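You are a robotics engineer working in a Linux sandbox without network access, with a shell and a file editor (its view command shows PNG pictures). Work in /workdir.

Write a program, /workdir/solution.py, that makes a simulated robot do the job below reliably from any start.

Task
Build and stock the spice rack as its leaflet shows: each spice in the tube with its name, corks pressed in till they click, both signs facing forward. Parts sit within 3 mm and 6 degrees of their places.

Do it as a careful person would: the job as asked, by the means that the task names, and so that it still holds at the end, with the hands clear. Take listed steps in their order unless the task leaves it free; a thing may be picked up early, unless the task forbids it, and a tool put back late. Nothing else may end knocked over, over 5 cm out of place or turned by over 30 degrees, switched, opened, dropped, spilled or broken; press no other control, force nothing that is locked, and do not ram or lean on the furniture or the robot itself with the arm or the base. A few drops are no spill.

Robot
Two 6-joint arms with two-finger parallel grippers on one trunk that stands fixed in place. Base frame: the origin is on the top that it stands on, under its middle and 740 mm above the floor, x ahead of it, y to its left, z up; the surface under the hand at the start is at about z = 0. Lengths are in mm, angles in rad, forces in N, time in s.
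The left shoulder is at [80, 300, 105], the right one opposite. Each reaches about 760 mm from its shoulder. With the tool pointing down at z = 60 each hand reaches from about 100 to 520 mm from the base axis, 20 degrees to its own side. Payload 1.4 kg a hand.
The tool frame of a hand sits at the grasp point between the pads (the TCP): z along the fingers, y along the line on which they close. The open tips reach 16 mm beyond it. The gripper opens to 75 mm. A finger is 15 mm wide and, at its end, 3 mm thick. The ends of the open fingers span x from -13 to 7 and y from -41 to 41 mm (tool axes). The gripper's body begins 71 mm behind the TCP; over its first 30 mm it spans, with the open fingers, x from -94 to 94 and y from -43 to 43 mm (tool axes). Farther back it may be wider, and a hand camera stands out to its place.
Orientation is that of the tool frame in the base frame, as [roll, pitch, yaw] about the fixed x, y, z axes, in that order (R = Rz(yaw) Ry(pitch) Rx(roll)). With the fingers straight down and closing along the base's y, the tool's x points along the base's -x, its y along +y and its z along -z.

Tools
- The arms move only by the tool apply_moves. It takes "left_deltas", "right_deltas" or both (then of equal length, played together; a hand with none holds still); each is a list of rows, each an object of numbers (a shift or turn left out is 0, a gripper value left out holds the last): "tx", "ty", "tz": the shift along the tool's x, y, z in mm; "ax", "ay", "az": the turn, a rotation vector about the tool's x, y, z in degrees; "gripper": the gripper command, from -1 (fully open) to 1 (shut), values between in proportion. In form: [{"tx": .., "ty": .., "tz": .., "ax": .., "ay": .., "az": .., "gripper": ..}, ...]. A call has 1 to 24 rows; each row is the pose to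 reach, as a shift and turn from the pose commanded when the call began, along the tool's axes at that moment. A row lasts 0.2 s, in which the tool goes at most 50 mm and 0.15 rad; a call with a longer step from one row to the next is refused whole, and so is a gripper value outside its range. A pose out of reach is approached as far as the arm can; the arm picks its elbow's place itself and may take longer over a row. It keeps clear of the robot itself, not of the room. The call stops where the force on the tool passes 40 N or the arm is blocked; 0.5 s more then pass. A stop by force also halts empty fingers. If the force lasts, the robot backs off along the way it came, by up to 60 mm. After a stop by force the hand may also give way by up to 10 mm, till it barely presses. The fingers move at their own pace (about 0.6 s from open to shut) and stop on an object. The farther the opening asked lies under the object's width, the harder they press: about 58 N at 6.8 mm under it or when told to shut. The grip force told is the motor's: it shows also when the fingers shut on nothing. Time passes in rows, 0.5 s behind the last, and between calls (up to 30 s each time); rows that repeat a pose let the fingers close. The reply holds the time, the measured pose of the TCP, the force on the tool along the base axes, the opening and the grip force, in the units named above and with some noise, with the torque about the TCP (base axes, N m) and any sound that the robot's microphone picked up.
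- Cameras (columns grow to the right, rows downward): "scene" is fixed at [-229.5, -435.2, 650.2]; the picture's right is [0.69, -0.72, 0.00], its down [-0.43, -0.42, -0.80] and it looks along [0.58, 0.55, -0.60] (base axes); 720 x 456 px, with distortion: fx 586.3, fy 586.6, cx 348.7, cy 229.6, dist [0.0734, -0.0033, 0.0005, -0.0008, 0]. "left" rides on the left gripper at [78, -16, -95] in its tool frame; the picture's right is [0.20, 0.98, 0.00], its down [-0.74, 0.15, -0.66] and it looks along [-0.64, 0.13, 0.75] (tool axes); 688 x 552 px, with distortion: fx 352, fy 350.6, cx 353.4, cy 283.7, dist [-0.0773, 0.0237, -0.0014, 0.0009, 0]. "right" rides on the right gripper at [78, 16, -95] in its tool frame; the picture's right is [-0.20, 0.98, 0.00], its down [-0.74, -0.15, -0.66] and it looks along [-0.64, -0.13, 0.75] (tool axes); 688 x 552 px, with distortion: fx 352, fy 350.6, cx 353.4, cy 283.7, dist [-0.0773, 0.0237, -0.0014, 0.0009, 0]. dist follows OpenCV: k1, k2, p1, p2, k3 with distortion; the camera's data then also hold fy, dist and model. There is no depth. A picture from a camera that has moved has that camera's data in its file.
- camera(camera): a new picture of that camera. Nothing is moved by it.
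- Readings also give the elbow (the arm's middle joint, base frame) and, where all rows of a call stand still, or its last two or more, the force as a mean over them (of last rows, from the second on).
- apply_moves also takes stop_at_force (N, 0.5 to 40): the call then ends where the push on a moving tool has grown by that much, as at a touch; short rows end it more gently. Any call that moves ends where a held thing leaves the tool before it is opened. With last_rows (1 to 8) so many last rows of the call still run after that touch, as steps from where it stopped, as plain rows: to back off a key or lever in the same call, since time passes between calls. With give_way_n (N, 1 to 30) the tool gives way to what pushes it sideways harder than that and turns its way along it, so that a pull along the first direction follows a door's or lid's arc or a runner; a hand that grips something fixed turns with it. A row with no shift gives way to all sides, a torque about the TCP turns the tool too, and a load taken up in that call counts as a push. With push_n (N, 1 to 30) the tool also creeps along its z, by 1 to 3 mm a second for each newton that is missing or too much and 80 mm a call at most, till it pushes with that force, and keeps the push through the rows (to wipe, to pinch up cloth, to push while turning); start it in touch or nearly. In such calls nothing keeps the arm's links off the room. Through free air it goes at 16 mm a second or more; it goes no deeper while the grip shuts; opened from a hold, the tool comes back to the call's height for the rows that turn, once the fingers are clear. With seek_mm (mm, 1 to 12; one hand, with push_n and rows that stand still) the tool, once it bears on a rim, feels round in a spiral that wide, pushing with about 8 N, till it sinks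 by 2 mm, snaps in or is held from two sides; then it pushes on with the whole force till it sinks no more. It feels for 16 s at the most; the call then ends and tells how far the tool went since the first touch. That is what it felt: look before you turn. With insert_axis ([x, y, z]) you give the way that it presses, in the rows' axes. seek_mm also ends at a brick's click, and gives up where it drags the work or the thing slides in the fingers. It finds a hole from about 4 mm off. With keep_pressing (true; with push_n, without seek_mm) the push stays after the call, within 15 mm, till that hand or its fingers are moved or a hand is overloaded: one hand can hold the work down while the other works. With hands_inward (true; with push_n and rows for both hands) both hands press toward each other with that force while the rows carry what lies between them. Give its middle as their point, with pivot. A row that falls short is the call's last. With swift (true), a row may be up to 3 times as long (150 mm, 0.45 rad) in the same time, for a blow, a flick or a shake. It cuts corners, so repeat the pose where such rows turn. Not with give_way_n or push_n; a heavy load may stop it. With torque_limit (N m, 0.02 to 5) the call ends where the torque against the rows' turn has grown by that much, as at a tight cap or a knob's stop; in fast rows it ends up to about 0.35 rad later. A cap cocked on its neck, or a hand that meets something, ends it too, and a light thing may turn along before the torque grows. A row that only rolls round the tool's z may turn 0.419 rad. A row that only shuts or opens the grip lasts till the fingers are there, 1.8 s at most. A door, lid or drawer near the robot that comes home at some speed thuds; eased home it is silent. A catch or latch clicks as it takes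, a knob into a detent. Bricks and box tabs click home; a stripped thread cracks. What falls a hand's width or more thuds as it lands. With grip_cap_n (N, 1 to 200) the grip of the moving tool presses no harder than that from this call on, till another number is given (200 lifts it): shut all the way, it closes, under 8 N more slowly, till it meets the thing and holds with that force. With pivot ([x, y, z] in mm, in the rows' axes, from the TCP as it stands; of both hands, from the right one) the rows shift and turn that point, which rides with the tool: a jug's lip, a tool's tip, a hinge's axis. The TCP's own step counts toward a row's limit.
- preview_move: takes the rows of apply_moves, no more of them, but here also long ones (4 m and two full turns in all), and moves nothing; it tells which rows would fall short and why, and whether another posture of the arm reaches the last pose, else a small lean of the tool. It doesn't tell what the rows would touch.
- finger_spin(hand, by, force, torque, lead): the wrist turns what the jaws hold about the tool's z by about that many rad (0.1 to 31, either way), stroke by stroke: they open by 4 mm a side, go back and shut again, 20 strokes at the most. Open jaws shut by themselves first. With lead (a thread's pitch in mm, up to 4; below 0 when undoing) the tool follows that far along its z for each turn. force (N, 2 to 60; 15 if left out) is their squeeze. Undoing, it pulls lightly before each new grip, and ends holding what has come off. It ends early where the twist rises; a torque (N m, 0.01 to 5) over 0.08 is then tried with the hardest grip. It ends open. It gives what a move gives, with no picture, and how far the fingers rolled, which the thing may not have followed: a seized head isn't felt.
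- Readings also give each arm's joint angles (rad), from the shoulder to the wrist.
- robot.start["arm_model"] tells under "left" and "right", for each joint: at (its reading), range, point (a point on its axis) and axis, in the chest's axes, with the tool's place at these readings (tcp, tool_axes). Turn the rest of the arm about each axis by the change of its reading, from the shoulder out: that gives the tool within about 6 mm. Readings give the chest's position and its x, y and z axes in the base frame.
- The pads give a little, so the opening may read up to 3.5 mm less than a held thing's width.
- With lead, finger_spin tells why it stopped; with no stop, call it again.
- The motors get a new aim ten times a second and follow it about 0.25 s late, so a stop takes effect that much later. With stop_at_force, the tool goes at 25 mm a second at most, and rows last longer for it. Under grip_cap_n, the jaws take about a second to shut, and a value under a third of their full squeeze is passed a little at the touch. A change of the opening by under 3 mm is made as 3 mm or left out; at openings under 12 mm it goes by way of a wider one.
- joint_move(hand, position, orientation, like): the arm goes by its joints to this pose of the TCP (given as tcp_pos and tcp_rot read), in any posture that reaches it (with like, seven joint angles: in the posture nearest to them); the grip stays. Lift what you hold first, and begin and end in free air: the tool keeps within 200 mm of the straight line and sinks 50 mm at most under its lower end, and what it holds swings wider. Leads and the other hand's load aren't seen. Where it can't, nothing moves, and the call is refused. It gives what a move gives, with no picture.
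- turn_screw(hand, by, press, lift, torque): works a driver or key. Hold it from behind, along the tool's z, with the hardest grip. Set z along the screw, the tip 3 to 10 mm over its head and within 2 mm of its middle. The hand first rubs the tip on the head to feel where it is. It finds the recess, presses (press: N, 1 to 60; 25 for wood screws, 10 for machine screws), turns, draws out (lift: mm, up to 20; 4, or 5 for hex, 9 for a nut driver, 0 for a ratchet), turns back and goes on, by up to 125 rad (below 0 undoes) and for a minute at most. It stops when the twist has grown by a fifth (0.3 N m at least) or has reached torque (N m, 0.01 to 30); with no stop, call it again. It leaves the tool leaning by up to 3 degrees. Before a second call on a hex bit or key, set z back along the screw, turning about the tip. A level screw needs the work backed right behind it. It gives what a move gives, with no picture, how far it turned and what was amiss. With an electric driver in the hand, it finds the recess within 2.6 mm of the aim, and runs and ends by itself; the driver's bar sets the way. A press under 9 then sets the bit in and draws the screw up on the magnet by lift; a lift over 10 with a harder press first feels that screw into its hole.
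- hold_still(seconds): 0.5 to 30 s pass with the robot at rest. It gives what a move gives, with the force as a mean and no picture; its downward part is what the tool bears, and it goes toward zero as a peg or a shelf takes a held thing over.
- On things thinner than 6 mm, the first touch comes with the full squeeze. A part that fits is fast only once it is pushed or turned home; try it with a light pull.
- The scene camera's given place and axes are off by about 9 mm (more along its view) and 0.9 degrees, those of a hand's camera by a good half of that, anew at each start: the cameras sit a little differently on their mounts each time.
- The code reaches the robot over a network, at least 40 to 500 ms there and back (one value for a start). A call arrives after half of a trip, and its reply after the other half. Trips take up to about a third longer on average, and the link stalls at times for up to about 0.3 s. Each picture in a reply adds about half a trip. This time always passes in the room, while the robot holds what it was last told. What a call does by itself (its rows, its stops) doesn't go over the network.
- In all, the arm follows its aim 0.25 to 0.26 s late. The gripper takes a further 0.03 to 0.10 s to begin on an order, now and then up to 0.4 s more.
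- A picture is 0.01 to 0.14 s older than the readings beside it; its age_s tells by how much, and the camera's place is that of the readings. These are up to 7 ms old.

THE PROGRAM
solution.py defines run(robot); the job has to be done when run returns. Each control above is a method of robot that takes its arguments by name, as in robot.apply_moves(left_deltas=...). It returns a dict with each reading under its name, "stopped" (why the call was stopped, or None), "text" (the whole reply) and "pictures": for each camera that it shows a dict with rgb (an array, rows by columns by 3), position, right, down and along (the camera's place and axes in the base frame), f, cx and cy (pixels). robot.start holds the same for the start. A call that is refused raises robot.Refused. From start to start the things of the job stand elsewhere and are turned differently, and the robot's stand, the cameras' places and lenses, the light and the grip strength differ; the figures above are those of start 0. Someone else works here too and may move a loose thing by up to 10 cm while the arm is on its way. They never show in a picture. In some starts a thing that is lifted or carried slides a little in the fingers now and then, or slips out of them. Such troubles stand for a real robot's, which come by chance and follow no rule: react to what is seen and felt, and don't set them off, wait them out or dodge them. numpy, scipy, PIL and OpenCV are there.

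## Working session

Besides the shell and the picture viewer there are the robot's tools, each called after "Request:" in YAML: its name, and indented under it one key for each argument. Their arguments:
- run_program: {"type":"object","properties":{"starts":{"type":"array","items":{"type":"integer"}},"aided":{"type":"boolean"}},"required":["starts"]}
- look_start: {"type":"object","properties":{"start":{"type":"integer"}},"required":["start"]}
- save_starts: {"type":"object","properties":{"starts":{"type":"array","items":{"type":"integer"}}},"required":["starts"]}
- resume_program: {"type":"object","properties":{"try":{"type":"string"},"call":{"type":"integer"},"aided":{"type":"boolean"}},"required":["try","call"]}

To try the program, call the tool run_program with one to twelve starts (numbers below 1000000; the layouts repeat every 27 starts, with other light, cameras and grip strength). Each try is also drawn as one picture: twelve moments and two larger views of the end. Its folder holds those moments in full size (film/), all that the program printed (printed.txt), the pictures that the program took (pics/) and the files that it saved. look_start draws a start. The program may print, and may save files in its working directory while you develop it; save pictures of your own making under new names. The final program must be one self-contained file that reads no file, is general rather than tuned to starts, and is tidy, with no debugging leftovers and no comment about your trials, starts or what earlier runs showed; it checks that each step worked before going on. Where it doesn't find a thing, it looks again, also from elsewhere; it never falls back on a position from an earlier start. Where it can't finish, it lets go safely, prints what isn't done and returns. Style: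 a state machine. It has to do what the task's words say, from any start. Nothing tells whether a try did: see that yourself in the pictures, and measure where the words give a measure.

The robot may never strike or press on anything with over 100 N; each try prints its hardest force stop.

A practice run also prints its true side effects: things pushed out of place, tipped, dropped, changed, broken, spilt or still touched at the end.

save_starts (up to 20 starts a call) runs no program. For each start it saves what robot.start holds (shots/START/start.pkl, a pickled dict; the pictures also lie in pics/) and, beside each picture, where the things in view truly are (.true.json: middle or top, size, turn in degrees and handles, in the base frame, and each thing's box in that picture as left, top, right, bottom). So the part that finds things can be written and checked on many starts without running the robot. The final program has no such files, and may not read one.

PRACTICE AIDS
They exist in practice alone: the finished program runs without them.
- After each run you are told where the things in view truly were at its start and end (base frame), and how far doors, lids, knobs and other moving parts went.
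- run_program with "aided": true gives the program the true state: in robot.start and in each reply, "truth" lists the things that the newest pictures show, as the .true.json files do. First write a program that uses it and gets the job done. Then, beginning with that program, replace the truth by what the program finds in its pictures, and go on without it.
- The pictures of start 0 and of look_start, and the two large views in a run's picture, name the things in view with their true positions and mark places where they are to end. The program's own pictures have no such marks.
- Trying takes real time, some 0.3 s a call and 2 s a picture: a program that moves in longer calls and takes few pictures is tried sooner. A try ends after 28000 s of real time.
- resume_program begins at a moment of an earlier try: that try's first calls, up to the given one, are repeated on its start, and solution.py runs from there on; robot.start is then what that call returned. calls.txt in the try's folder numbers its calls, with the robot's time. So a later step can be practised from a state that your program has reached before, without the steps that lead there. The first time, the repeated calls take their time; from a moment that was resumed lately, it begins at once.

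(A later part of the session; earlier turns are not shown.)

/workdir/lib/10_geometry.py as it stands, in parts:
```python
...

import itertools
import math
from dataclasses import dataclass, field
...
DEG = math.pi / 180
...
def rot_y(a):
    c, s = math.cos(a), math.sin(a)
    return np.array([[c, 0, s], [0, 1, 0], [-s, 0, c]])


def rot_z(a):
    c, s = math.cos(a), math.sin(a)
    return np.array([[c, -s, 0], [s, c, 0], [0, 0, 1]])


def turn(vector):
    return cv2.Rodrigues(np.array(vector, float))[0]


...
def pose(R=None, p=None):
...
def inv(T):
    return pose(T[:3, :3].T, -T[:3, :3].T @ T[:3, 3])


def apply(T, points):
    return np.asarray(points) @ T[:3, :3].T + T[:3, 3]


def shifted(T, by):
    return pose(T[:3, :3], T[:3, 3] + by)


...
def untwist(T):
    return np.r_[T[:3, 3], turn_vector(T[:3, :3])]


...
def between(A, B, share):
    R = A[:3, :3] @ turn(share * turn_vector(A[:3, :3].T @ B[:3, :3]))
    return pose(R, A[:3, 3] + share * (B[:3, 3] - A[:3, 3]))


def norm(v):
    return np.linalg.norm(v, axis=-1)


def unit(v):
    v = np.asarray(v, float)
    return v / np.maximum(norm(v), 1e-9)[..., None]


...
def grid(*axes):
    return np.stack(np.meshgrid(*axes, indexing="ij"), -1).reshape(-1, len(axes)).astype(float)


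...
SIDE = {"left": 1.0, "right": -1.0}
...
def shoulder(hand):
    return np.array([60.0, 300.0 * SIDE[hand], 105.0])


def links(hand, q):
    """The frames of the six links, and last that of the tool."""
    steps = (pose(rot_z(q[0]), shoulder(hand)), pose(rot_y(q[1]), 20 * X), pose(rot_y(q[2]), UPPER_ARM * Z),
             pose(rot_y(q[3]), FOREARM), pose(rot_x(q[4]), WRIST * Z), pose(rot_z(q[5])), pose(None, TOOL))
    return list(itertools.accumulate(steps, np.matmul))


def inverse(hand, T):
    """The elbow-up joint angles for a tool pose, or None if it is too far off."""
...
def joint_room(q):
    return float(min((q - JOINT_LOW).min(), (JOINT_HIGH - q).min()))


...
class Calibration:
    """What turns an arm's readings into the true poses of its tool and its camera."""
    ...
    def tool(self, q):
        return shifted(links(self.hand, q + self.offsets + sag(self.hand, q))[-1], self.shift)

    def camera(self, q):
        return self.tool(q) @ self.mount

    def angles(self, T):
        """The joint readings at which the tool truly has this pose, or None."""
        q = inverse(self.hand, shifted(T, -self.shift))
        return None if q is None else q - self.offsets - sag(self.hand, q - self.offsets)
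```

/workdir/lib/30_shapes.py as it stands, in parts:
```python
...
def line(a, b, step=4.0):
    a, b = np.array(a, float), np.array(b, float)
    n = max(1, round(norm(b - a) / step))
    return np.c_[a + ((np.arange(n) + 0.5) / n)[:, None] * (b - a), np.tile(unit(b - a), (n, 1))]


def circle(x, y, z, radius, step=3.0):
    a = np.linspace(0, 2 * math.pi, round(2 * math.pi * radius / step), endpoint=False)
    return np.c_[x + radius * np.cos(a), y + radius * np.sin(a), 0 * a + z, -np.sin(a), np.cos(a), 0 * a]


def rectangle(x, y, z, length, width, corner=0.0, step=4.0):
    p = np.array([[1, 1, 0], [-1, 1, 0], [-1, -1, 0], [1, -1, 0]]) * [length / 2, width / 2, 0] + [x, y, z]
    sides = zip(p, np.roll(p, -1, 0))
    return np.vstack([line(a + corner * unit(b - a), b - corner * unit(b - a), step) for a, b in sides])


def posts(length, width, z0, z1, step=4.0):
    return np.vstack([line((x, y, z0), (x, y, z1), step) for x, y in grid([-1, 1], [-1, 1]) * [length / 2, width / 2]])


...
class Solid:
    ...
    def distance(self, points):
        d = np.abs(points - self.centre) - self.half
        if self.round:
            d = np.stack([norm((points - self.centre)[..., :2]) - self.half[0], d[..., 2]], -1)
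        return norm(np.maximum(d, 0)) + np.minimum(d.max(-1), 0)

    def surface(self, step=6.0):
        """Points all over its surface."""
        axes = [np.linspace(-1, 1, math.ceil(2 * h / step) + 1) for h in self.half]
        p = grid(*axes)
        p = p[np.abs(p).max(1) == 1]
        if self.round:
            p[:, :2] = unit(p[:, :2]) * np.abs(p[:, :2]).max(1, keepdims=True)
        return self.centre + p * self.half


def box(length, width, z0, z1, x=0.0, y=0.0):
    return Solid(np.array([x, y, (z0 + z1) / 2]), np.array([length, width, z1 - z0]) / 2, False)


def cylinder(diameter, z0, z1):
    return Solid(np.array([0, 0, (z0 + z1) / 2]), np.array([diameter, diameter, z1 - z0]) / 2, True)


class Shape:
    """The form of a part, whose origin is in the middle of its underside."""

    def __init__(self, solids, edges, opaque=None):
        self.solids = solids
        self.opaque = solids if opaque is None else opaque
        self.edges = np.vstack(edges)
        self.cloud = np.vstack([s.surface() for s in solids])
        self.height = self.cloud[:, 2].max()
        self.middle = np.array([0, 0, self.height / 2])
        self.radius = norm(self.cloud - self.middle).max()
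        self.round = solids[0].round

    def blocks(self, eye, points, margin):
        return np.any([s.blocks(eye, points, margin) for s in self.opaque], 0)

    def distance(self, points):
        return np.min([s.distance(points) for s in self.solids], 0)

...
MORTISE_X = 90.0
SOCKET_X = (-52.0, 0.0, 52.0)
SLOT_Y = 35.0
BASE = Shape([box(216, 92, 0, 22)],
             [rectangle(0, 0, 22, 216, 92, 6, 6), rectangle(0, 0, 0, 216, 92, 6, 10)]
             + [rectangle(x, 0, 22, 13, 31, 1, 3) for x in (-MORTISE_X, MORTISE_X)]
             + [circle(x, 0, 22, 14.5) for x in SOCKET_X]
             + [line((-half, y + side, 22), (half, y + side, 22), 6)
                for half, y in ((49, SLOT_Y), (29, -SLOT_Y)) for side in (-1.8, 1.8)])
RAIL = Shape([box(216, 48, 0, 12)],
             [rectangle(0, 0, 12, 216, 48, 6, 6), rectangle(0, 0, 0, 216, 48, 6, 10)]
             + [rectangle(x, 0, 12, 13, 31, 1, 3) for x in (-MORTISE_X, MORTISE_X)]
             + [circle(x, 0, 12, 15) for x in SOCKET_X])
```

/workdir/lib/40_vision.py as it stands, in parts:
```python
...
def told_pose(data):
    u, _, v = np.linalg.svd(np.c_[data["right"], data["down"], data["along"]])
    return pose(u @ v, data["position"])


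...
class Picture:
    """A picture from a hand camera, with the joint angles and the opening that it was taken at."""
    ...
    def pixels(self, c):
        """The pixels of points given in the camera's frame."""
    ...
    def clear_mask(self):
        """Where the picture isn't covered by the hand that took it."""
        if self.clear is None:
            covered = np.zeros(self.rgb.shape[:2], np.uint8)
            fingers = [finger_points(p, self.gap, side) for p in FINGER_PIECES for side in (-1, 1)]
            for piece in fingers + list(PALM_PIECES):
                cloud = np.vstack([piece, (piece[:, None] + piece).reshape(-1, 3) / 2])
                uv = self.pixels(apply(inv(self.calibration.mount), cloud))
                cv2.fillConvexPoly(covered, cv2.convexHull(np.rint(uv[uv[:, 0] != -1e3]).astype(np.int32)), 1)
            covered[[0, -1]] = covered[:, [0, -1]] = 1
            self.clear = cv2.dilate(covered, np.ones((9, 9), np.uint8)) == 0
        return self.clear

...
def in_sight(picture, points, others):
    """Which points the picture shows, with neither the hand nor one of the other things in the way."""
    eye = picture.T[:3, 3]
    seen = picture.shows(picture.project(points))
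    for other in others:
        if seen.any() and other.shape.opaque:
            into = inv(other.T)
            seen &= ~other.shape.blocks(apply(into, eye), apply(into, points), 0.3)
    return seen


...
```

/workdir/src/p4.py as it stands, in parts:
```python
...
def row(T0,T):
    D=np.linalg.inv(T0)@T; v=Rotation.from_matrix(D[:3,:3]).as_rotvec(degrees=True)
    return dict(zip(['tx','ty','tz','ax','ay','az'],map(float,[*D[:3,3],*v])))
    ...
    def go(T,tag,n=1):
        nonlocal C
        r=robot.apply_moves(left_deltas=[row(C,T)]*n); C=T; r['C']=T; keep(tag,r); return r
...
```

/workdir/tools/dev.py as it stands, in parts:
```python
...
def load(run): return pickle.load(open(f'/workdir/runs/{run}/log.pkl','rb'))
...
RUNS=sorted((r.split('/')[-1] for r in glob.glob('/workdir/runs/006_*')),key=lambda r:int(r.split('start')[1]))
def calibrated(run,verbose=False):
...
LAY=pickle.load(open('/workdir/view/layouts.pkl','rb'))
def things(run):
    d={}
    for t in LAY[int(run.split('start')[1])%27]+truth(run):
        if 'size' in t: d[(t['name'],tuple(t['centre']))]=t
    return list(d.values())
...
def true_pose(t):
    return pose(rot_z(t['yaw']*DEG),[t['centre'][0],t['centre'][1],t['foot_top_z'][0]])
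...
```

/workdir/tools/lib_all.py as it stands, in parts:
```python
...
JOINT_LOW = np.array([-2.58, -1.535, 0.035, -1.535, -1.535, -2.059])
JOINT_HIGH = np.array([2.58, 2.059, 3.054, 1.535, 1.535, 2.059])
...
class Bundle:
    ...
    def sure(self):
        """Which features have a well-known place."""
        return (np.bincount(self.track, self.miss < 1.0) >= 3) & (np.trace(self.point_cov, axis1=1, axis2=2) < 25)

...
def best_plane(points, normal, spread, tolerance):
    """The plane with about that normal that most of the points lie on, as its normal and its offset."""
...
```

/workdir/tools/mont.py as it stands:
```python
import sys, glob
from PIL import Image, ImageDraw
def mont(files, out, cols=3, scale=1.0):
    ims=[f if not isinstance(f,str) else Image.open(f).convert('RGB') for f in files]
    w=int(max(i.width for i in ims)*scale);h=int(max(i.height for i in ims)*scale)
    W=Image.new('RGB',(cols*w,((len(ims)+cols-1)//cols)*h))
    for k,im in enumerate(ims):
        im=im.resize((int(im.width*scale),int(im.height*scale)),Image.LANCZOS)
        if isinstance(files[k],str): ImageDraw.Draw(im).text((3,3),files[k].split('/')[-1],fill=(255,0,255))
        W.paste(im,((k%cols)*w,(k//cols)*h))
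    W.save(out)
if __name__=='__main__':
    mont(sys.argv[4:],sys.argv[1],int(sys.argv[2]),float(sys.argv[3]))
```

View /workdir/view/a.png

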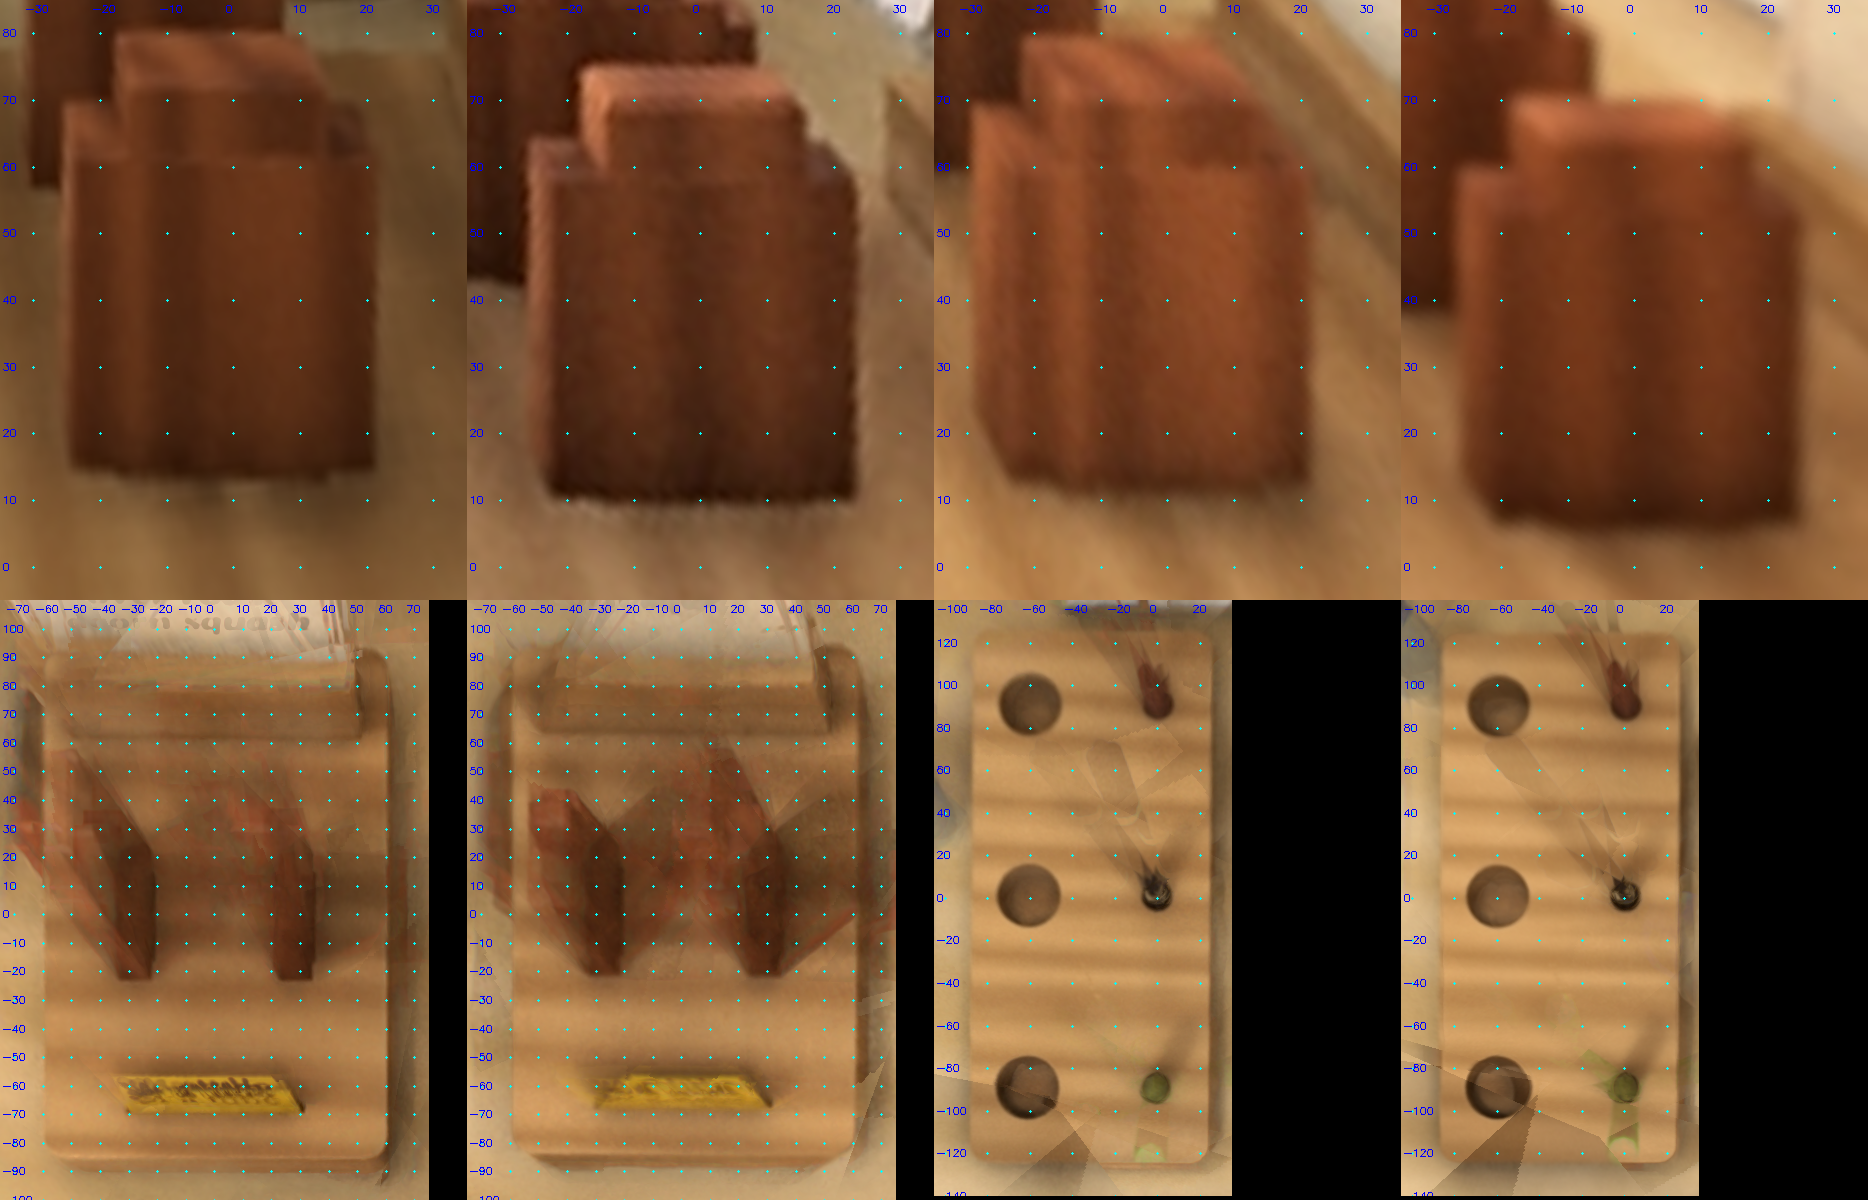

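```bash
cd /workdir && cat >> lib/30_shapes.py <<'E'
UPRIGHT = Shape([box(12, 46, 11, 59), box(11.6, 30, 0, 70)],
                [posts(12, 46, 12, 58, 3), posts(12, 30, 60, 69, 3), posts(12, 30, 2, 10, 3), rectangle(0, 0, 70, 11, 29, 1, 2.5),
                 rectangle(0, 0, 1, 11, 29, 1, 2.5), rectangle(0, 0, 11, 12, 46, 0, 3)]
                + [line((-6, y, 59), (6, y, 59), 2.5) for y in (-23, 23)]
                + [line((x, 16 * s, 59), (x, 23 * s, 59), 2.5) for x in (-6, 6) for s in (-1, 1)])
TUBE = Shape([cylinder(28, 0, 105)], [circle(0, 0, z, 14) for z in (0, 30, 50, 105)])
CORK = Shape([cylinder(30, 10, 24.5), cylinder(24, 0, 10)], [circle(0, 0, 24.5, 14.6, 2), circle(0, 0, 10, 15, 2), circle(0, 0, 0, 11.5, 2)])
BARK = Shape([cylinder(12, 0, 80)], [circle(0, 0, z, 6, 2) for z in (0, 80)])
STALK = Shape([cylinder(12, 0, 84)], [circle(0, 0, z, 6, 2) for z in (0, 84)])
HEADER = Shape([box(100, 3, 0, 170)], [posts(100, 3, 0, 170, 6)] + [rectangle(0, 0, z, 100, 3) for z in (0, 170)])
PRICE = Shape([box(60, 3, 0, 36)], [posts(60, 3, 0, 36, 2.5)] + [rectangle(0, 0, z, 60, 3, 0, 3) for z in (0, 36)])
CARD_STAND = Shape([box(120, 180, 0, 18), box(106, 16, 18, 40, y=69)],
                   [rectangle(0, 0, 18, 120, 180, 9, 5), rectangle(0, 0, 0, 120, 180, 9, 8)])
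FILLING_STAND = Shape([box(112, 250, 0, 18)],
                      [rectangle(0, 0, 18, 112, 250, 9, 6), rectangle(0, 0, 0, 112, 250, 9, 10)]
                      + [circle(-30, y, 18, 14.5) for y in (-90, 0, 90)])

E
cat > lib/20_hand.py <<'E'

# ---------------------------------------------------------------------------------------------
# The shape of a hand, in tool axes
# ---------------------------------------------------------------------------------------------

OPEN = 75.0


def prism(near, far, step=9.0):
    """Points all over a piece that runs between two rectangles, each given as (z, x0, x1, y0, y1)."""
    near, far = np.array(near, float), np.array(far, float)
    rings = []
    for z, x0, x1, y0, y1 in np.linspace(near, far, math.ceil(abs(far[0] - near[0]) / step) + 1):
        p = grid(*(np.linspace(a, b, math.ceil((b - a) / step) + 1) for a, b in ((x0, x1), (y0, y1))), [z])
        rings.append(p[np.isin(p[:, 0], (x0, x1)) | np.isin(p[:, 1], (y0, y1)) | (z == near[0])])
    return np.vstack(rings)


FINGER_PIECES = (prism((16, -8, 5.5, 0, 3), (-12, -31, 5.5, 0, 7.7), 7),
                 prism((-12, -31, 5.5, 0, 7.7), (-38, -55, 5.5, 0, 18.6), 13),
                 prism((-38, -55, 5.5, 0, 18.6), (-72, -94, 5.5, 0, 30), 18))
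PALM_PIECES = (prism((-68, -94, 6, -48, 48), (-104, -94, 6, -48, 48), 18),
               prism((-104, -75, -13, -31, 31), (-170, -75, -13, -31, 31), 22))
CAMERA_PIECES = (prism((-78, 62, 100, -38, 8), (-125, 62, 112, -38, 8), 18),
                 prism((-105, 0, 62, -25, 5), (-130, 0, 62, -25, 5), 22))
FINGER_LINES = {"tip": ((5.06, 3.0, 14.8), (5.27, 6.9, -7.9)), "flank": ((5.32, 9.0, -15.3), (5.39, 22.5, -47.7)),
                "back": ((-13.2, -0.2, 7.5), (-50.5, 2.3, -33.4)), "end": ((3.9, 0.9, 16.0), (4.3, 2.1, 16.0))}


def finger_points(points, gap, side):
    return (np.asarray(points) + [0, gap / 2, 0]) * [1, side, 1]


def fingers(gap):
    return [finger_points(piece, gap, side) for piece in FINGER_PIECES for side in (-1, 1)]


@functools.cache
def hand_cloud(hand, gap):
    return np.vstack(fingers(gap) + list(PALM_PIECES) + [piece * [1, SIDE[hand], 1] for piece in CAMERA_PIECES])


def finger_outline(hand, gap):
    """Samples of those edges of the fingers that their own camera sees against the background."""
    samples = []
    for side in (-1, 1):
        for name, (a, b) in FINGER_LINES.items():
            if name == "back" and gap < (60 if side * SIDE[hand] < 0 else 30):
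                continue
            samples.append(line(finger_points(a, gap, side), finger_points(b, gap, side), 2.0))
    return np.vstack(samples)

E
python - <<'E'
p='/workdir/lib/10_geometry.py';s=open(p).read()
s=s.replace("import itertools\n","import functools\nimport itertools\n")
open(p,'w').write(s)
p='/workdir/lib/40_vision.py';s=open(p).read()
s=s.replace('''            fingers = [finger_points(p, self.gap, side) for p in FINGER_PIECES for side in (-1, 1)]
            for piece in fingers + list(PALM_PIECES):
                cloud = np.vstack([piece, (piece[:, None] + piece).reshape(-1, 3) / 2])
                uv = self.pixels(apply(inv(self.calibration.mount), cloud))
''','''            for piece in fingers(self.gap) + list(PALM_PIECES):
                uv = self.pixels(apply(inv(self.calibration.mount), piece))
''')
open(p,'w').write(s)
E
cat > lib/60_parts.py <<'E'

# ---------------------------------------------------------------------------------------------
# The parts of the job
# ---------------------------------------------------------------------------------------------

PAD = np.array([-2.0, 0.0, 2.0])


@dataclass(eq=False)
class Grip:
    """A way to hold a part: the tool's pose in the part's frame."""
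    tool: np.ndarray
    width: float
    opening: float
    cost: float


def make_grips(point, heading, tilts, width, play, floor, best_tilt=20, cost=0.0):
    """Grips that lean about their closing line, with the fingers nowhere lower than floor."""
    grips = []
    for tilt in tilts:
        R = rot_z(heading * DEG) @ rot_y(math.pi - tilt * DEG)
        T = pose(R, point - R @ PAD)
        T[2, 3] += max(0.0, floor - apply(T, FINGER_PIECES[0])[:, 2].min())
        grips.append(Grip(T, width, min(OPEN, width + 2 * play), cost + abs(tilt - best_tilt) / 25))
    return grips


@dataclass(eq=False)
class Kind:
    shape: Shape
    grips: list
    turns: int
    entry: float
    push: float


def stick_kind(shape):
    top = shape.height
    return Kind(shape, make_grips((top - 9) * Z, 0, range(0, 71, 7), 12, 11, top - 21), 24, 60, 0)


BASE_KIND = Kind(BASE, [], 1, 0, 0)
UPRIGHT_KIND = Kind(UPRIGHT, make_grips(48 * Z, 90, range(0, 50, 7), 12, 10, 20), 2, 11, 12)
RAIL_KIND = Kind(RAIL, make_grips(6 * Z, 0, range(-14, 43, 7), 48, 12, 2, 5), 2, 12, 14)
TUBE_KIND = Kind(TUBE, make_grips(91 * Z, 0, range(0, 71, 7), 28, 9, 78), 24, 74, 8)
CORK_KIND = Kind(CORK, make_grips(17 * Z, 0, range(0, 50, 7), 30, 9, 9, 14), 24, 10, 25)
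BARK_KIND, STALK_KIND = stick_kind(BARK), stick_kind(STALK)
HEADER_KIND = Kind(HEADER, [g for heading in (0, 180) for g in make_grips(152 * Z, heading, range(-20, 71, 10), 3, 11, 0)], 1, 14, 8)
PRICE_KIND = Kind(PRICE, make_grips(np.array([0, -5, 31]), 90, range(40, 61, 5), 60, 7.5, 18, 50), 1, 12, 8)


@dataclass(eq=False)
class Thing:
    name: str
    shape: Shape
    T: np.ndarray = None

    def middle(self):
        return apply(self.T, self.shape.middle)


class Part(Thing):
    def __init__(self, name, kind, seat=None):
        super().__init__(name, kind.shape)
        self.kind = kind
        self.seat = None if seat is None else pose(None, seat)
        self.fitted = False


def kit():
    """The parts in the order of the leaflet, each with its seat in the frame of the base."""
    parts = [Part(f"upright {n + 1}", UPRIGHT_KIND, (x, 0, 11)) for n, x in enumerate((-MORTISE_X, MORTISE_X))]
    parts.append(Part("rail", RAIL_KIND, (0, 0, 70)))
    parts += [Part(f"{colour} tube", TUBE_KIND, (x, 0, 8)) for colour, x in zip(("red", "blue", "green"), SOCKET_X)]
    spices = (("cinnamon", BARK_KIND), ("vanilla", STALK_KIND), ("lemongrass", STALK_KIND))
    parts += [Part(name, kind, (x, 0, 10)) for (name, kind), x in zip(spices, SOCKET_X)]
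    parts += [Part(f"cork {n + 1}", CORK_KIND, (x, 0, 103)) for n, x in enumerate(SOCKET_X)]
    return parts + [Part("header sign", HEADER_KIND, (0, SLOT_Y, 8)), Part("price sign", PRICE_KIND, (0, -SLOT_Y, 10))]

E
cat > lib/70_arm.py <<'E'

# ---------------------------------------------------------------------------------------------
# An arm
# ---------------------------------------------------------------------------------------------


class Trouble(Exception):
    """A step didn't work."""


def floats(values):
    return [float(v) for v in values]


class Arm:
    """Moves an arm to true poses. Its aim is the pose that it was last told, in the readings' terms."""

    def __init__(self, robot, hand):
        self.robot, self.hand = robot, hand
        self.signs = np.array([-SIDE[hand], 1, 1, 1, -SIDE[hand], -SIDE[hand]])
        self.note(robot.start)
        self.aim = self.reading()
        self.calibration = Calibration(hand, inv(self.aim) @ told_pose(robot.start["pictures"][hand]))

    def note(self, reply):
        self.q = (np.delete(reply[f"{self.hand}_joint angles"], 2) - [0, 0, 0, 0, math.pi / 2, 0]) * self.signs
        self.gap = reply[f"{self.hand}_finger_gap"]
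        self.force = np.array(reply[f"{self.hand}_force"])
        return reply

    def reading(self):
        return links(self.hand, self.q)[-1]

    @property
    def T(self):
        return self.calibration.tool(self.q)

    def aim_for(self, T):
        q = self.calibration.angles(T)
        if q is None:
            raise Trouble(f"a pose is out of the {self.hand} arm's reach")
        return links(self.hand, q)[-1]

    def swing(self, q):
        """Goes by the joints."""
        aim = links(self.hand, q)[-1]
        like = np.insert(q * self.signs + [0, 0, 0, 0, math.pi / 2, 0], 2, 0)
        reply = self.note(self.robot.joint_move(
            hand=self.hand, position=floats(aim[:3, 3]), like=floats(like),
            orientation=floats(Rotation.from_matrix(aim[:3, :3]).as_euler("xyz"))))
        self.aim = self.reading() if reply["stopped"] else aim
        return reply

    def play(self, aims, grip=None, **options):
        """Plays one row for each aim."""
        rows = [dict(zip(("tx", "ty", "tz", "ax", "ay", "az"), floats(untwist(inv(self.aim) @ aim) / [1, 1, 1, DEG, DEG, DEG])))
                for aim in aims]
        if grip is not None:
            rows[0]["gripper"] = float(grip)
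        reply = self.note(self.robot.apply_moves(**{f"{self.hand}_deltas": rows}, **options))
        self.aim = self.reading() if reply["stopped"] or "push_n" in options else aims[-1]
        return reply

    def slide(self, T, step=12.0, **options):
        """Goes along a straight line, by so many mm a row."""
        aim = self.aim_for(T)
        way = untwist(inv(self.aim) @ aim)
        n = min(24, math.ceil(max(norm(way[:3]) / step, norm(way[3:]) / 0.07, 1)))
        return self.play([between(self.aim, aim, (k + 1) / n) for k in range(n)], **options)

    def settle(self, T, tolerance=0.8, tip=np.zeros(3), tries=4):
        """Makes up for the joints' friction, till a point that rides on the tool is where T has it."""
        for _ in range(tries):
            miss = apply(T, tip) - apply(self.T, tip)
            if norm(miss * [1, 1, 0.4]) < tolerance:
                break
            step = 0.7 * (self.calibration.angles(T) - self.q)
            self.play([links(self.hand, inverse(self.hand, self.aim) + step)[-1]] * 2)

    def open_to(self, gap, **options):
        return self.play([self.aim], grip=1 - 2 * gap / OPEN, **options)

    def down(self):
        """Straight down, in the axes of the rows."""
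        way = self.aim_for(shifted(self.T, -10 * Z))[:3, 3] - self.reading()[:3, 3]
        return floats(unit(way @ self.aim[:3, :3]))

    def press(self, force, seek=None, rows=6):
        options = {} if seek is None else {"seek_mm": float(seek)}
        return self.play([self.aim] * rows, push_n=float(force), insert_axis=self.down(), **options)

    def picture(self):
        return Picture(self.robot.camera(camera=self.hand)["pictures"][self.hand], self.calibration, self.gap)

E
cat > lib/80_plan.py <<'E'

# ---------------------------------------------------------------------------------------------
# Planning
# ---------------------------------------------------------------------------------------------

ROOMY = 25.0
LINK_RADIUS = 38.0
HOVER = 7.0
APPROACH = 42.0


def fixtures():
    """The feet of the arms and the post between them."""
    feet = [Thing("arm foot", Shape([cylinder(90, 0, 150)], [np.zeros((0, 6))]), pose(None, shoulder(hand) * [1, 1, 0]))
            for hand in SIDE]
    return feet + [Thing("post", Shape([cylinder(120, 0, 40), cylinder(80, 0, 400)], [np.zeros((0, 6))]), pose(None, -12 * X))]


def clearance(points, things, limit=ROOMY):
    """How near the points come to the things, up to a limit."""
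    low, high = points.min(0), points.max(0)
    for thing in things:
        middle = thing.middle()
        if norm(middle - np.clip(middle, low, high)) < thing.shape.radius + limit:
            limit = min(limit, thing.shape.distance(apply(inv(thing.T), points)).min())
    return limit


def arm_clearance(arm, q, gap, things, load=None):
    """How near the hand, the links behind it and its load come to the things."""
    T = arm.calibration.tool(q)
    points = hand_cloud(arm.hand, round(gap))
    points = apply(T, points if load is None else np.vstack([points, load]))
    joints = np.array([frame[:3, 3] for frame in links(arm.hand, q)[2:5]]) + arm.calibration.shift
    bones = np.vstack([np.linspace(joints[0], joints[1], 9), np.linspace(joints[1], joints[2], 3)])
    table = min(points[:, 2].min() + 5 * (points[:, 2].argmin() < 2 * len(FINGER_PIECES[0])), bones[:, 2].min() - LINK_RADIUS)
    return min(clearance(points, things), clearance(bones, things, ROOMY + LINK_RADIUS) - LINK_RADIUS, table)


def stroke_cost(arm, T, rise, gap, things):
    """How awkward it is for the hand to go straight between a pose and the one so much above it."""
    qs = [arm.calibration.angles(shifted(T, h * Z)) for h in np.linspace(0, rise, 2 + int(rise / 30))]
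    if any(q is None for q in qs):
        return math.inf
    room = min(min(joint_room(q), q[2] - 0.45) for q in qs) / DEG
    if room < 1.5:
        return math.inf
    cost = 3 * math.exp(-room / 3) + max(0.0, 1.0 - qs[0][2]) * 2
    clear = ROOMY
    for q in qs:
        clear = min(clear, arm_clearance(arm, q, gap, things))
        if clear < 1.5:
            return math.inf
    return cost + 8 * math.exp(-clear / 5)


def turned(T, shape, angle):
    return T @ pose(rot_z(angle))


def best_turn(arm, part, T, grip, rise, gap, things):
    """The cheapest of the poses of a part that look alike, and its cost."""
    poses = [T @ pose(rot_z(2 * math.pi * k / part.kind.turns)) for k in range(part.kind.turns)]
    costs = [stroke_cost(arm, P @ grip.tool, rise, gap, things) + 0.3 * twisting(arm, P @ grip.tool) for P in poses]
    return min(costs), poses[int(np.argmin(costs))]


def twisting(arm, T):
    q = arm.calibration.angles(T)
    return 0.0 if q is None else abs(q[4]) + abs(q[5])


@dataclass
class Plan:
    cost: float
    arm: Arm
    grip: Grip
    start: np.ndarray
    goal: np.ndarray


def release_height(part):
    """How far above its seat a part is let go."""
    return 0.0 if part.kind.push else 103 + 3 - (part.shape.height - 21)


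def plan_move(arms, part, goal, things):
    """The best arm and grip to take a part to a goal, or None."""
    best = None
    for arm, grip in sorted(itertools.product(arms, part.kind.grips), key=lambda pair: pair[1].cost):
        bound = best.cost if best else math.inf
        if grip.cost >= bound:
            break
        there, end = best_turn(arm, part, shifted(goal, release_height(part) * Z), grip, part.kind.entry + HOVER, grip.width + 10, things)
        if grip.cost + there < bound:
            here, start = best_turn(arm, part, part.T, grip, APPROACH, grip.opening, things)
            if grip.cost + there + here < bound:
                best = Plan(grip.cost + there + here, arm, grip, start, end)
    return best


def way_is_clear(arm, a, b, things, load, margins):
    """Whether the joints can go straight from a to b. Near its ends, the way may be as tight as they are."""
    ends = [arm.calibration.tool(q)[:3, 3] for q in (a, b)]
    n = math.ceil(np.abs(b - a) @ [450, 400, 400, 300, 300, 150] / 25)
    for share in sorted((np.arange(1, n) / n), key=lambda s: min(s, 1 - s) * (1 if round(s * n) % 3 == 0 else 100)):
        q = a + share * (b - a)
        p = arm.calibration.tool(q)[:3, 3]
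        need = min(ROOMY - 5, *(m - 2 + 0.15 * norm(p - end) for m, end in zip(margins, ends)))
        if arm_clearance(arm, q, arm.gap, things, load) < need:
            return False
    return True


def route(arm, goal, things, load=None):
    """Joint angles to go through, ending at the goal; or None."""
    def margin(q):
        return arm_clearance(arm, q, arm.gap, things, load)

    def clear(a, b):
        key = a.tobytes(), b.tobytes()
        if key not in known:
            known[key] = way_is_clear(arm, a, b, things, load, (margin(a), margin(b)))
        return known[key]

    def raised(q):
        """Postures over a posture, the least changed first."""
        T = arm.calibration.tool(q)
        out = rot_z(q[0]) @ X
        found = []
        for up, back, lean in grid([25, 60, 110, 170], [0, 40, 100], [0, 12, 25, 45]):
            via = arm.calibration.angles(pose(turn(np.cross(out, Z) * lean * DEG) @ T[:3, :3], T[:3, 3] + up * Z - back * out))
            if via is not None and joint_room(via) > 3 * DEG:
                found.append((up + back + 3 * lean, via))
        return [via for _, via in sorted(found, key=lambda f: f[0]) if margin(via) >= ROOMY - 5]

    known = {}
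    if clear(arm.q, goal):
        return [goal]
    firsts = [arm.q] + [q for q in raised(arm.q)[::2] if clear(arm.q, q)]
    lasts = [goal] + [q for q in raised(goal)[::2] if clear(q, goal)]
    for i, j in sorted(itertools.product(range(len(firsts)), range(len(lasts))), key=lambda ij: sum(ij) + max(ij)):
        if clear(firsts[i], lasts[j]):
            return [firsts[i]] * (i > 0) + [lasts[j]] * (j > 0) + [goal]
    return None

E
cat >> tools/dev.py <<'E'
from types import SimpleNamespace as NS
NAMES={'rack upright':'upright','top rail':'rail','red-labelled tube':'red tube','blue-labelled tube':'blue tube','green-labelled tube':'green tube','long cinnamon bark':'cinnamon','vanilla pod bundle':'vanilla','lemongrass stalk':'lemongrass','cork stopper':'cork','header sign':'header sign','price sign':'price sign'}
def world_from_truth(th):
    parts=kit();base=Part('base',BASE_KIND)
    for t in th:
        if t['name']=='rack base': base.T=true_pose(t)
        for p in parts:
            if p.T is None and t['name'] in NAMES and p.name.startswith(NAMES[t['name']]): p.T=true_pose(t);break
    P={p.name:p for p in parts};st=[]
    st.append(Thing('card stand',CARD_STAND,P['header sign'].T@pose(None,(0,-69,-5))))
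    for n,y in (('vanilla',0),('cinnamon',-90)):
        if P[n].T is not None: st.append(Thing('filling stand',FILLING_STAND,P[n].T@pose(None,(-30,y,-5))));break
    return base,parts,st
E
cat > /tmp/a.py <<'E'
from dev import *
# leaflet planes
for run in RUNS:
    cal,b=calibrated(run);pts=b.points[b.sure()];pts=pts[(pts[:,2]>15)&(norm(pts[:,:2])<1100)]
    base=[t for t in things(run) if t['name']=='rack base'][0]
    print(run,base['centre'],base['yaw'])
    for k in range(3):
        pl=best_plane(pts,unit([-1,0,.45]),35*DEG,2.0)
        if pl is None: break
        on=abs(pts@pl[:3]-pl[3])<3;q=pts[on];pts=pts[~on]
        print('    n',len(q),'normal',pl[:3],'x0 at mid %.0f'%((pl[3]-pl[1]*q[:,1].mean())/pl[0]),'y',np.percentile(q[:,1],[0,100]).round(),'z',np.percentile(q[:,2],[0,100]).round())
E
tools/py /tmp/a.py
```

```text
006_start0 [405.0, 62.0, 11.0] -81.0
    n 286 normal [-0.86  0.02  0.5 ] x0 at mid 509 y [-354.  337.] z [ 16. 214.]
    n 54 normal [-0.99 -0.13  0.02] x0 at mid 409 y [-182.  160.] z [ 21. 166.]
006_start1 [396.0, 180.0, 11.0] -78.0
    n 221 normal [-0.86  0.    0.5 ] x0 at mid 486 y [  5. 386.] z [ 15. 195.]
    n 87 normal [-0.98 -0.19  0.02] x0 at mid 434 y [-179.  259.] z [ 21. 166.]
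    n 86 normal [-0.87  0.    0.5 ] x0 at mid 502 y [-381. -211.] z [ 19. 239.]
006_start2 [398.0, 189.0, 11.0] -75.0
    n 213 normal [-0.86 -0.03  0.51] x0 at mid 528 y [ 26. 426.] z [ 15. 255.]
    n 107 normal [-1.   -0.05  0.02] x0 at mid 447 y [-62. 106.] z [ 22. 168.]
    n 87 normal [-0.86 -0.    0.51] x0 at mid 502 y [-385. -212.] z [ 22. 231.]
006_start3 [383.0, 358.0, 11.0] -99.0
    n 527 normal [-0.86 -0.    0.51] x0 at mid 506 y [-363.  622.] z [ 15. 255.]
    n 86 normal [-1.    0.01  0.02] x0 at mid 448 y [120. 199.] z [ 70. 165.]
    n 81 normal [-0.86 -0.03  0.51] x0 at mid 511 y [265. 632.] z [ 42. 235.]
006_start6 [376.0, 388.0, 11.0] -107.0
    n 344 normal [-0.86  0.01  0.51] x0 at mid 503 y [-361.  667.] z [ 16. 256.]
    n 68 normal [-0.86 -0.03  0.5 ] x0 at mid 516 y [294. 527.] z [ 20. 163.]
    n 48 normal [-1.    0.04  0.03] x0 at mid 445 y [ 52. 204.] z [ 16. 165.]
006_start9 [369.0, 267.0, 11.0] -110.0
    n 473 normal [-0.86  0.02  0.51] x0 at mid 505 y [-336.  443.] z [ 16. 262.]
    n 95 normal [-1.    0.02  0.01] x0 at mid 450 y [ 16. 441.] z [ 18. 167.]
    n 26 normal [-0.85  0.05  0.52] x0 at mid 503 y [ 69. 450.] z [ 77. 198.]
006_start11 [415.0, 267.0, 11.0] -94.0
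    n 307 normal [-0.87  0.    0.5 ] x0 at mid 503 y [-428. -105.] z [ 15. 261.]
    n 147 normal [-0.87 -0.03  0.5 ] x0 at mid 525 y [101. 483.] z [ 17. 209.]
    n 50 normal [-1.   -0.03  0.01] x0 at mid 434 y [ 29. 454.] z [ 18. 167.]
006_start13 [353.0, 95.0, 11.0] -93.0
    n 345 normal [-0.86  0.03  0.5 ] x0 at mid 503 y [-96. 301.] z [ 16. 244.]
    n 105 normal [-1.   -0.07  0.01] x0 at mid 411 y [-178.  148.] z [ 21. 169.]
    n 22 normal [-0.87 -0.    0.49] x0 at mid 503 y [-349.  117.] z [ 17. 196.]
006_start16 [358.0, 416.0, 11.0] -93.0
    n 505 normal [-0.86  0.    0.51] x0 at mid 451 y [-339.   46.] z [ 17. 259.]
    n 91 normal [-0.86  0.    0.51] x0 at mid 437 y [376. 674.] z [ 16. 194.]
    n 23 normal [-0.95  0.05  0.32] x0 at mid 343 y [-160.  599.] z [ 17. 164.]
006_start19 [387.0, 83.0, 11.0] 82.0
    n 292 normal [-0.86  0.01  0.5 ] x0 at mid 490 y [-33. 361.] z [ 16. 228.]
    n 125 normal [-0.99  0.12  0.01] x0 at mid 394 y [-179.  105.] z [ 21. 168.]
    n 31 normal [-0.87 -0.03  0.5 ] x0 at mid 499 y [-359.  111.] z [ 21. 200.]
006_start21 [370.0, 64.0, 11.0] -101.0
    n 179 normal [-0.86  0.    0.51] x0 at mid 519 y [-12. 338.] z [ 15. 213.]
    n 61 normal [-1.    0.04  0.02] x0 at mid 443 y [-193. -104.] z [ 40. 164.]
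006_start23 [398.0, 364.0, 11.0] -94.0
    n 353 normal [-0.86 -0.01  0.51] x0 at mid 503 y [-357.  683.] z [ 17. 256.]
    n 53 normal [-0.99  0.17  0.02] x0 at mid 423 y [-53. 196.] z [ 19. 166.]
    n 49 normal [-0.86  0.03  0.51] x0 at mid 490 y [311. 570.] z [ 17. 175.]
```

```bash
cd /workdir && cat > lib/65_find.py <<'E'

# ---------------------------------------------------------------------------------------------
# Finding things
# ---------------------------------------------------------------------------------------------


def find_leaflets(points):
    """The leaflets that lean back behind the work, as slabs through the features of their print."""
    points = points[(points[:, 2] > 25) & (norm(points[:, :2]) < 1100)]
    slabs = []
    while (plane := best_plane(points, unit([-1, 0, 0.6]), 17 * DEG, 1.5)) is not None:
        off = np.abs(points @ plane[:3] - plane[3])
        on, points = points[off < 2.5], points[off > 4]
        side = unit(np.cross(Z, plane[:3]))
        frame = pose(np.c_[side, -plane[:3], np.cross(plane[:3], side)], X * plane[3] / plane[0])
        on = apply(inv(frame), on)
        on = on[np.argsort(on[:, 0])]
        for run in np.split(on, np.flatnonzero(np.diff(on[:, 0]) > 90) + 1):
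            if len(run) >= 10:
                slab = box(np.ptp(run[:, 0]) + 90, 12, 0, max(run[:, 2].max() + 50, 330), run[[0, -1], 0].mean(), 5)
                slabs.append(Thing("leaflet", Shape([slab], []), frame))
    return slabs

E
python - <<'E'
p='/workdir/lib/30_shapes.py';s=open(p).read()
s=s.replace('''    def __init__(self, solids, edges, opaque=None):
        self.solids = solids
        self.opaque = solids if opaque is None else opaque
        self.edges = np.vstack(edges)
        self.cloud = np.vstack([s.surface() for s in solids])
        self.height = self.cloud[:, 2].max()
        self.middle = np.array([0, 0, self.height / 2])
''','''    def __init__(self, solids, edges):
        self.solids = solids
        self.edges = np.vstack([np.zeros((0, 6)), *edges])
        self.cloud = np.vstack([s.surface() for s in solids])
        self.height = self.cloud[:, 2].max()
        self.middle = (self.cloud.min(0) + self.cloud.max(0)) / 2
''').replace("for s in self.opaque]","for s in self.solids]").replace("def surface(self, step=6.0)","def surface(self, step=12.0)")
open(p,'w').write(s)
p='/workdir/lib/40_vision.py';s=open(p).read()
s=s.replace("if seen.any() and other.shape.opaque:","if seen.any():")
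open(p,'w').write(s)
p='/workdir/lib/80_plan.py';s=open(p).read()
s=s.replace("[np.zeros((0, 6))]","[]")
open(p,'w').write(s)
E
cat >> tools/dev.py <<'E'
class FakeRobot:
    def __init__(self,s): self.start=pickle.load(open(f'/workdir/shots/{s}/start.pkl','rb'))
def leaflets_for(s):
    run=f'006_start{s}'
    if run in RUNS:
        cal,b=calibrated(run);return find_leaflets(b.points[b.sure()])
    base=[t for t in LAY[s] if t['name']=='rack base'][0]
    R=np.c_[-Y,[.866,0,-.5],[.5,0,.866]]
    return [Thing('leaflet',Shape([box(1400,12,0,330,0,5)],[]),pose(R,[max(base['centre'][0]+95,480),100,0]))]
E
cat > tools/plans.py <<'E'
from dev import *
for s in map(int,sys.argv[1:]):
    rb=FakeRobot(s);arms=[Arm(rb,h) for h in SIDE];base,parts,st=world_from_truth(things(f'006_start{s}') if f'006_start{s}' in RUNS else LAY[s])
    if base.T[1,0]>0: base.T=base.T@pose(rot_z(math.pi))
    fixed=fixtures()+st+leaflets_for(s)+[base];o='';t0=time.time()
    for p in parts:
        if p.T is None: o+=' ?';p.T=base.T@p.seat;continue
        oth=fixed+[q for q in parts if q is not p and q.T is not None]
        pl=plan_move(arms,p,base.T@p.seat,oth)
        o+=' %s:'%(p.name[:2]+p.name[-1])+('%s%d(%.1f)'%(pl.arm.hand[0],round(math.degrees(math.acos(-pl.grip.tool[2,2]))),pl.cost) if pl else 'NONE(%d,%d)'%tuple(p.T[:2,3]))
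        p.T=base.T@p.seat
    print(s,base.T[:2,3],'%.0fs'%(time.time()-t0),o,flush=True)
E
tools/py tools/plans.py 0 1 3
```

```text
0 [405.  62.] 6s  up1:l35(1.7) up2:NONE(346,-171) ral:l7(2.7) ree:l21(3.8) ble:l21(3.7) gre:r35(4.5) cin:l21(4.6) vaa:l21(4.6) les:l28(5.1) co1:l14(2.9) co2:l14(2.9) co3:r21(3.4) hen:NONE(416,-133) prn:r50(6.8)
1 [396. 180.] 6s  up1:NONE(360,-10) up2:NONE(372,-65) ral:l7(2.7) ree:l21(4.3) ble:l21(3.8) gre:l21(3.8) cin:l21(4.6) vaa:l21(4.6) les:l21(4.8) co1:l14(2.9) co2:l14(2.9) co3:l14(2.9) hen:NONE(438,-22) prn:r50(6.8)
3 [383. 358.] 6s  up1:NONE(377,193) up2:NONE(377,137) ral:l7(2.9) ree:l21(3.7) ble:l21(3.9) gre:l21(3.8) cin:l21(4.6) vaa:l21(4.6) les:l21(4.6) co1:l14(2.8) co2:l14(2.9) co3:NONE(521,125) hen:NONE(451,165) prn:NONE(310,165)
```

```bash
cd /workdir && cat >> tools/dev.py <<'E'
def why(arm,T,rise,gap,things):
    qs=[arm.calibration.angles(shifted(T,h*Z)) for h in np.linspace(0,rise,2+int(rise/30))]
    if any(q is None for q in qs): return 'reach'
    r=np.min([np.minimum(q-JOINT_LOW,JOINT_HIGH-q) for q in qs],0)/DEG
    if r.min()<1.5: return 'j%d:%d'%(r.argmin()+1,r.min())
    if min(q[2] for q in qs)<.48: return 'stretch'
    c=[(min(arm_clearance(arm,q,gap,[t]) for q in qs),t.name[:6]) for t in things];return '%s:%.0f'%min(c)[::-1]
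def layout(s):
    rb=FakeRobot(s);arms=[Arm(rb,h) for h in SIDE];base,parts,st=world_from_truth(things(f'006_start{s}') if f'006_start{s}' in RUNS else LAY[s])
    if base.T[1,0]>0: base.T=base.T@pose(rot_z(math.pi))
    return arms,base,parts,fixtures()+st+leaflets_for(s)+[base]
def diag(s,name):
    arms,base,parts,fixed=layout(s)
    for p in parts:
        if p.name==name: break
        p.T=base.T@p.seat
    oth=fixed+[q for q in parts if q is not p and q.T is not None];print(s,name,p.T[:3,3],'->',(base.T@p.seat)[:3,3])
    for a in arms:
        for lab,T,rise,gapf in (('pick',p.T,APPROACH,lambda g:g.opening),('place',shifted(base.T@p.seat,release_height(p)*Z),p.kind.entry+HOVER,lambda g:g.width+10)):
            o=[]
            for g in p.kind.grips:
                w=[why(a,T@pose(rot_z(2*math.pi*k/p.kind.turns))@g.tool,rise,gapf(g),oth) for k in range(p.kind.turns)]
                w=[x for x in w if x[0]!='j' and x!='reach'] or w
                o.append('%d=%s'%(round(math.degrees(math.acos(-g.tool[2,2]))),'/'.join(w[:3])))
            print('  ',a.hand,lab,' '.join(o))
E
cat > /tmp/a.py <<'E'
from dev import *
diag(1,'upright 1');diag(1,'header sign');diag(3,'header sign');diag(3,'price sign')
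E
tools/py /tmp/a.py
```

```text
1 upright 1 [360. -10.   7.] -> [377.29 268.03  11.  ]
   left pick 0=j4:0/j6:0 7=leafle:-6 14=header:-0 21=header:12 28=card s:21 35=card s:21 42=uprigh:21 49=cork 2:11
   left place 0=base:23 7=green :21 14=green :10 21=green :1 28=green :-5 35=green :-6 42=green :-4 49=green :-4
   right pick 0=j4:1/j6:-26 7=leafle:-6 14=header:-0 21=header:12 28=card s:21 35=card s:21 42=uprigh:21 49=uprigh:21
   right place 0=reach/reach 7=reach/reach 14=reach/reach 21=reach/reach 28=reach/reach 35=reach/reach 42=reach/reach 49=reach/reach
1 header sign [438. -22.   5.] -> [430.24 187.28   8.  ]
   left pick 20=reach 10=reach 0=reach 10=reach 20=reach 30=reach 40=leafle:-41 50=leafle:-19 60=cork 3:-4 70=green :-6 20=j6:-18 10=reach 0=reach 10=reach 20=reach 30=reach 40=reach 50=reach 60=reach 70=reach
   left place 20=reach 10=j4:-28 0=j4:-14 10=j4:-5 20=cork 2:20 30=cork 2:20 40=cork 2:20 50=cork 2:21 60=cork 2:22 70=rail:10 20=cork 2:20 10=j4:1 0=j4:-6 10=j4:-15 20=j4:-26 30=reach 40=reach 50=reach 60=reach 70=reach
   right pick 20=reach 10=reach 0=reach 10=reach 20=reach 30=reach 40=reach 50=reach 60=reach 70=reach 20=reach 10=reach 0=reach 10=reach 20=reach 30=reach 40=reach 50=leafle:-22 60=leafle:-4 70=leafle:-4
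   right place 20=reach 10=reach 0=reach 10=reach 20=reach 30=reach 40=reach 50=reach 60=reach 70=reach 20=reach 10=reach 0=reach 10=reach 20=reach 30=reach 40=reach 50=reach 60=reach 70=leafle:-38
3 header sign [451. 165.   5.] -> [417.57 352.52   8.  ]
   left pick 20=reach 10=reach 0=reach 10=reach 20=j4:-15 30=j4:-8 40=j4:-3 50=j4:0 60=leafle:-6 70=j4:0 20=j4:-5 10=j4:-11 0=j4:-19 10=reach 20=reach 30=reach 40=reach 50=reach 60=reach 70=reach
   left place 20=cork 2:20 10=j4:0 0=j4:-4 10=j4:-9 20=j4:-15 30=j4:-22 40=j4:-31 50=j4:-42 60=j4:-54 70=j4:-67 20=j4:-17 10=j4:-11 0=j4:-7 10=j4:-3 20=j4:0 30=cork 2:20 40=leafle:6 50=leafle:-4 60=leafle:-5 70=j4:-3
   right pick 20=reach 10=reach 0=reach 10=reach 20=reach 30=reach 40=reach 50=reach 60=reach 70=reach 20=reach 10=reach 0=reach 10=reach 20=reach 30=reach 40=reach 50=reach 60=stretch 70=leafle:-6
   right place 20=reach 10=reach 0=reach 10=reach 20=reach 30=reach 40=reach 50=reach 60=reach 70=reach 20=reach 10=reach 0=reach 10=reach 20=reach 30=reach 40=reach 50=reach 60=reach 70=reach
3 price sign [310. 165.   5.] -> [348.43 363.48  10.  ]
   left pick 40=leafle:-5 45=leafle:-5 50=leafle:-6 55=leafle:-6 60=arm fo:-12
   left place 40=rail:3 45=rail:4 50=rail:5 55=arm fo:4 60=arm fo:-7
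   right pick 40=leafle:-5 45=leafle:-5 50=leafle:-6 55=leafle:-6 60=arm fo:-12
   right place 40=reach 45=reach 50=reach 55=reach 60=reach
```

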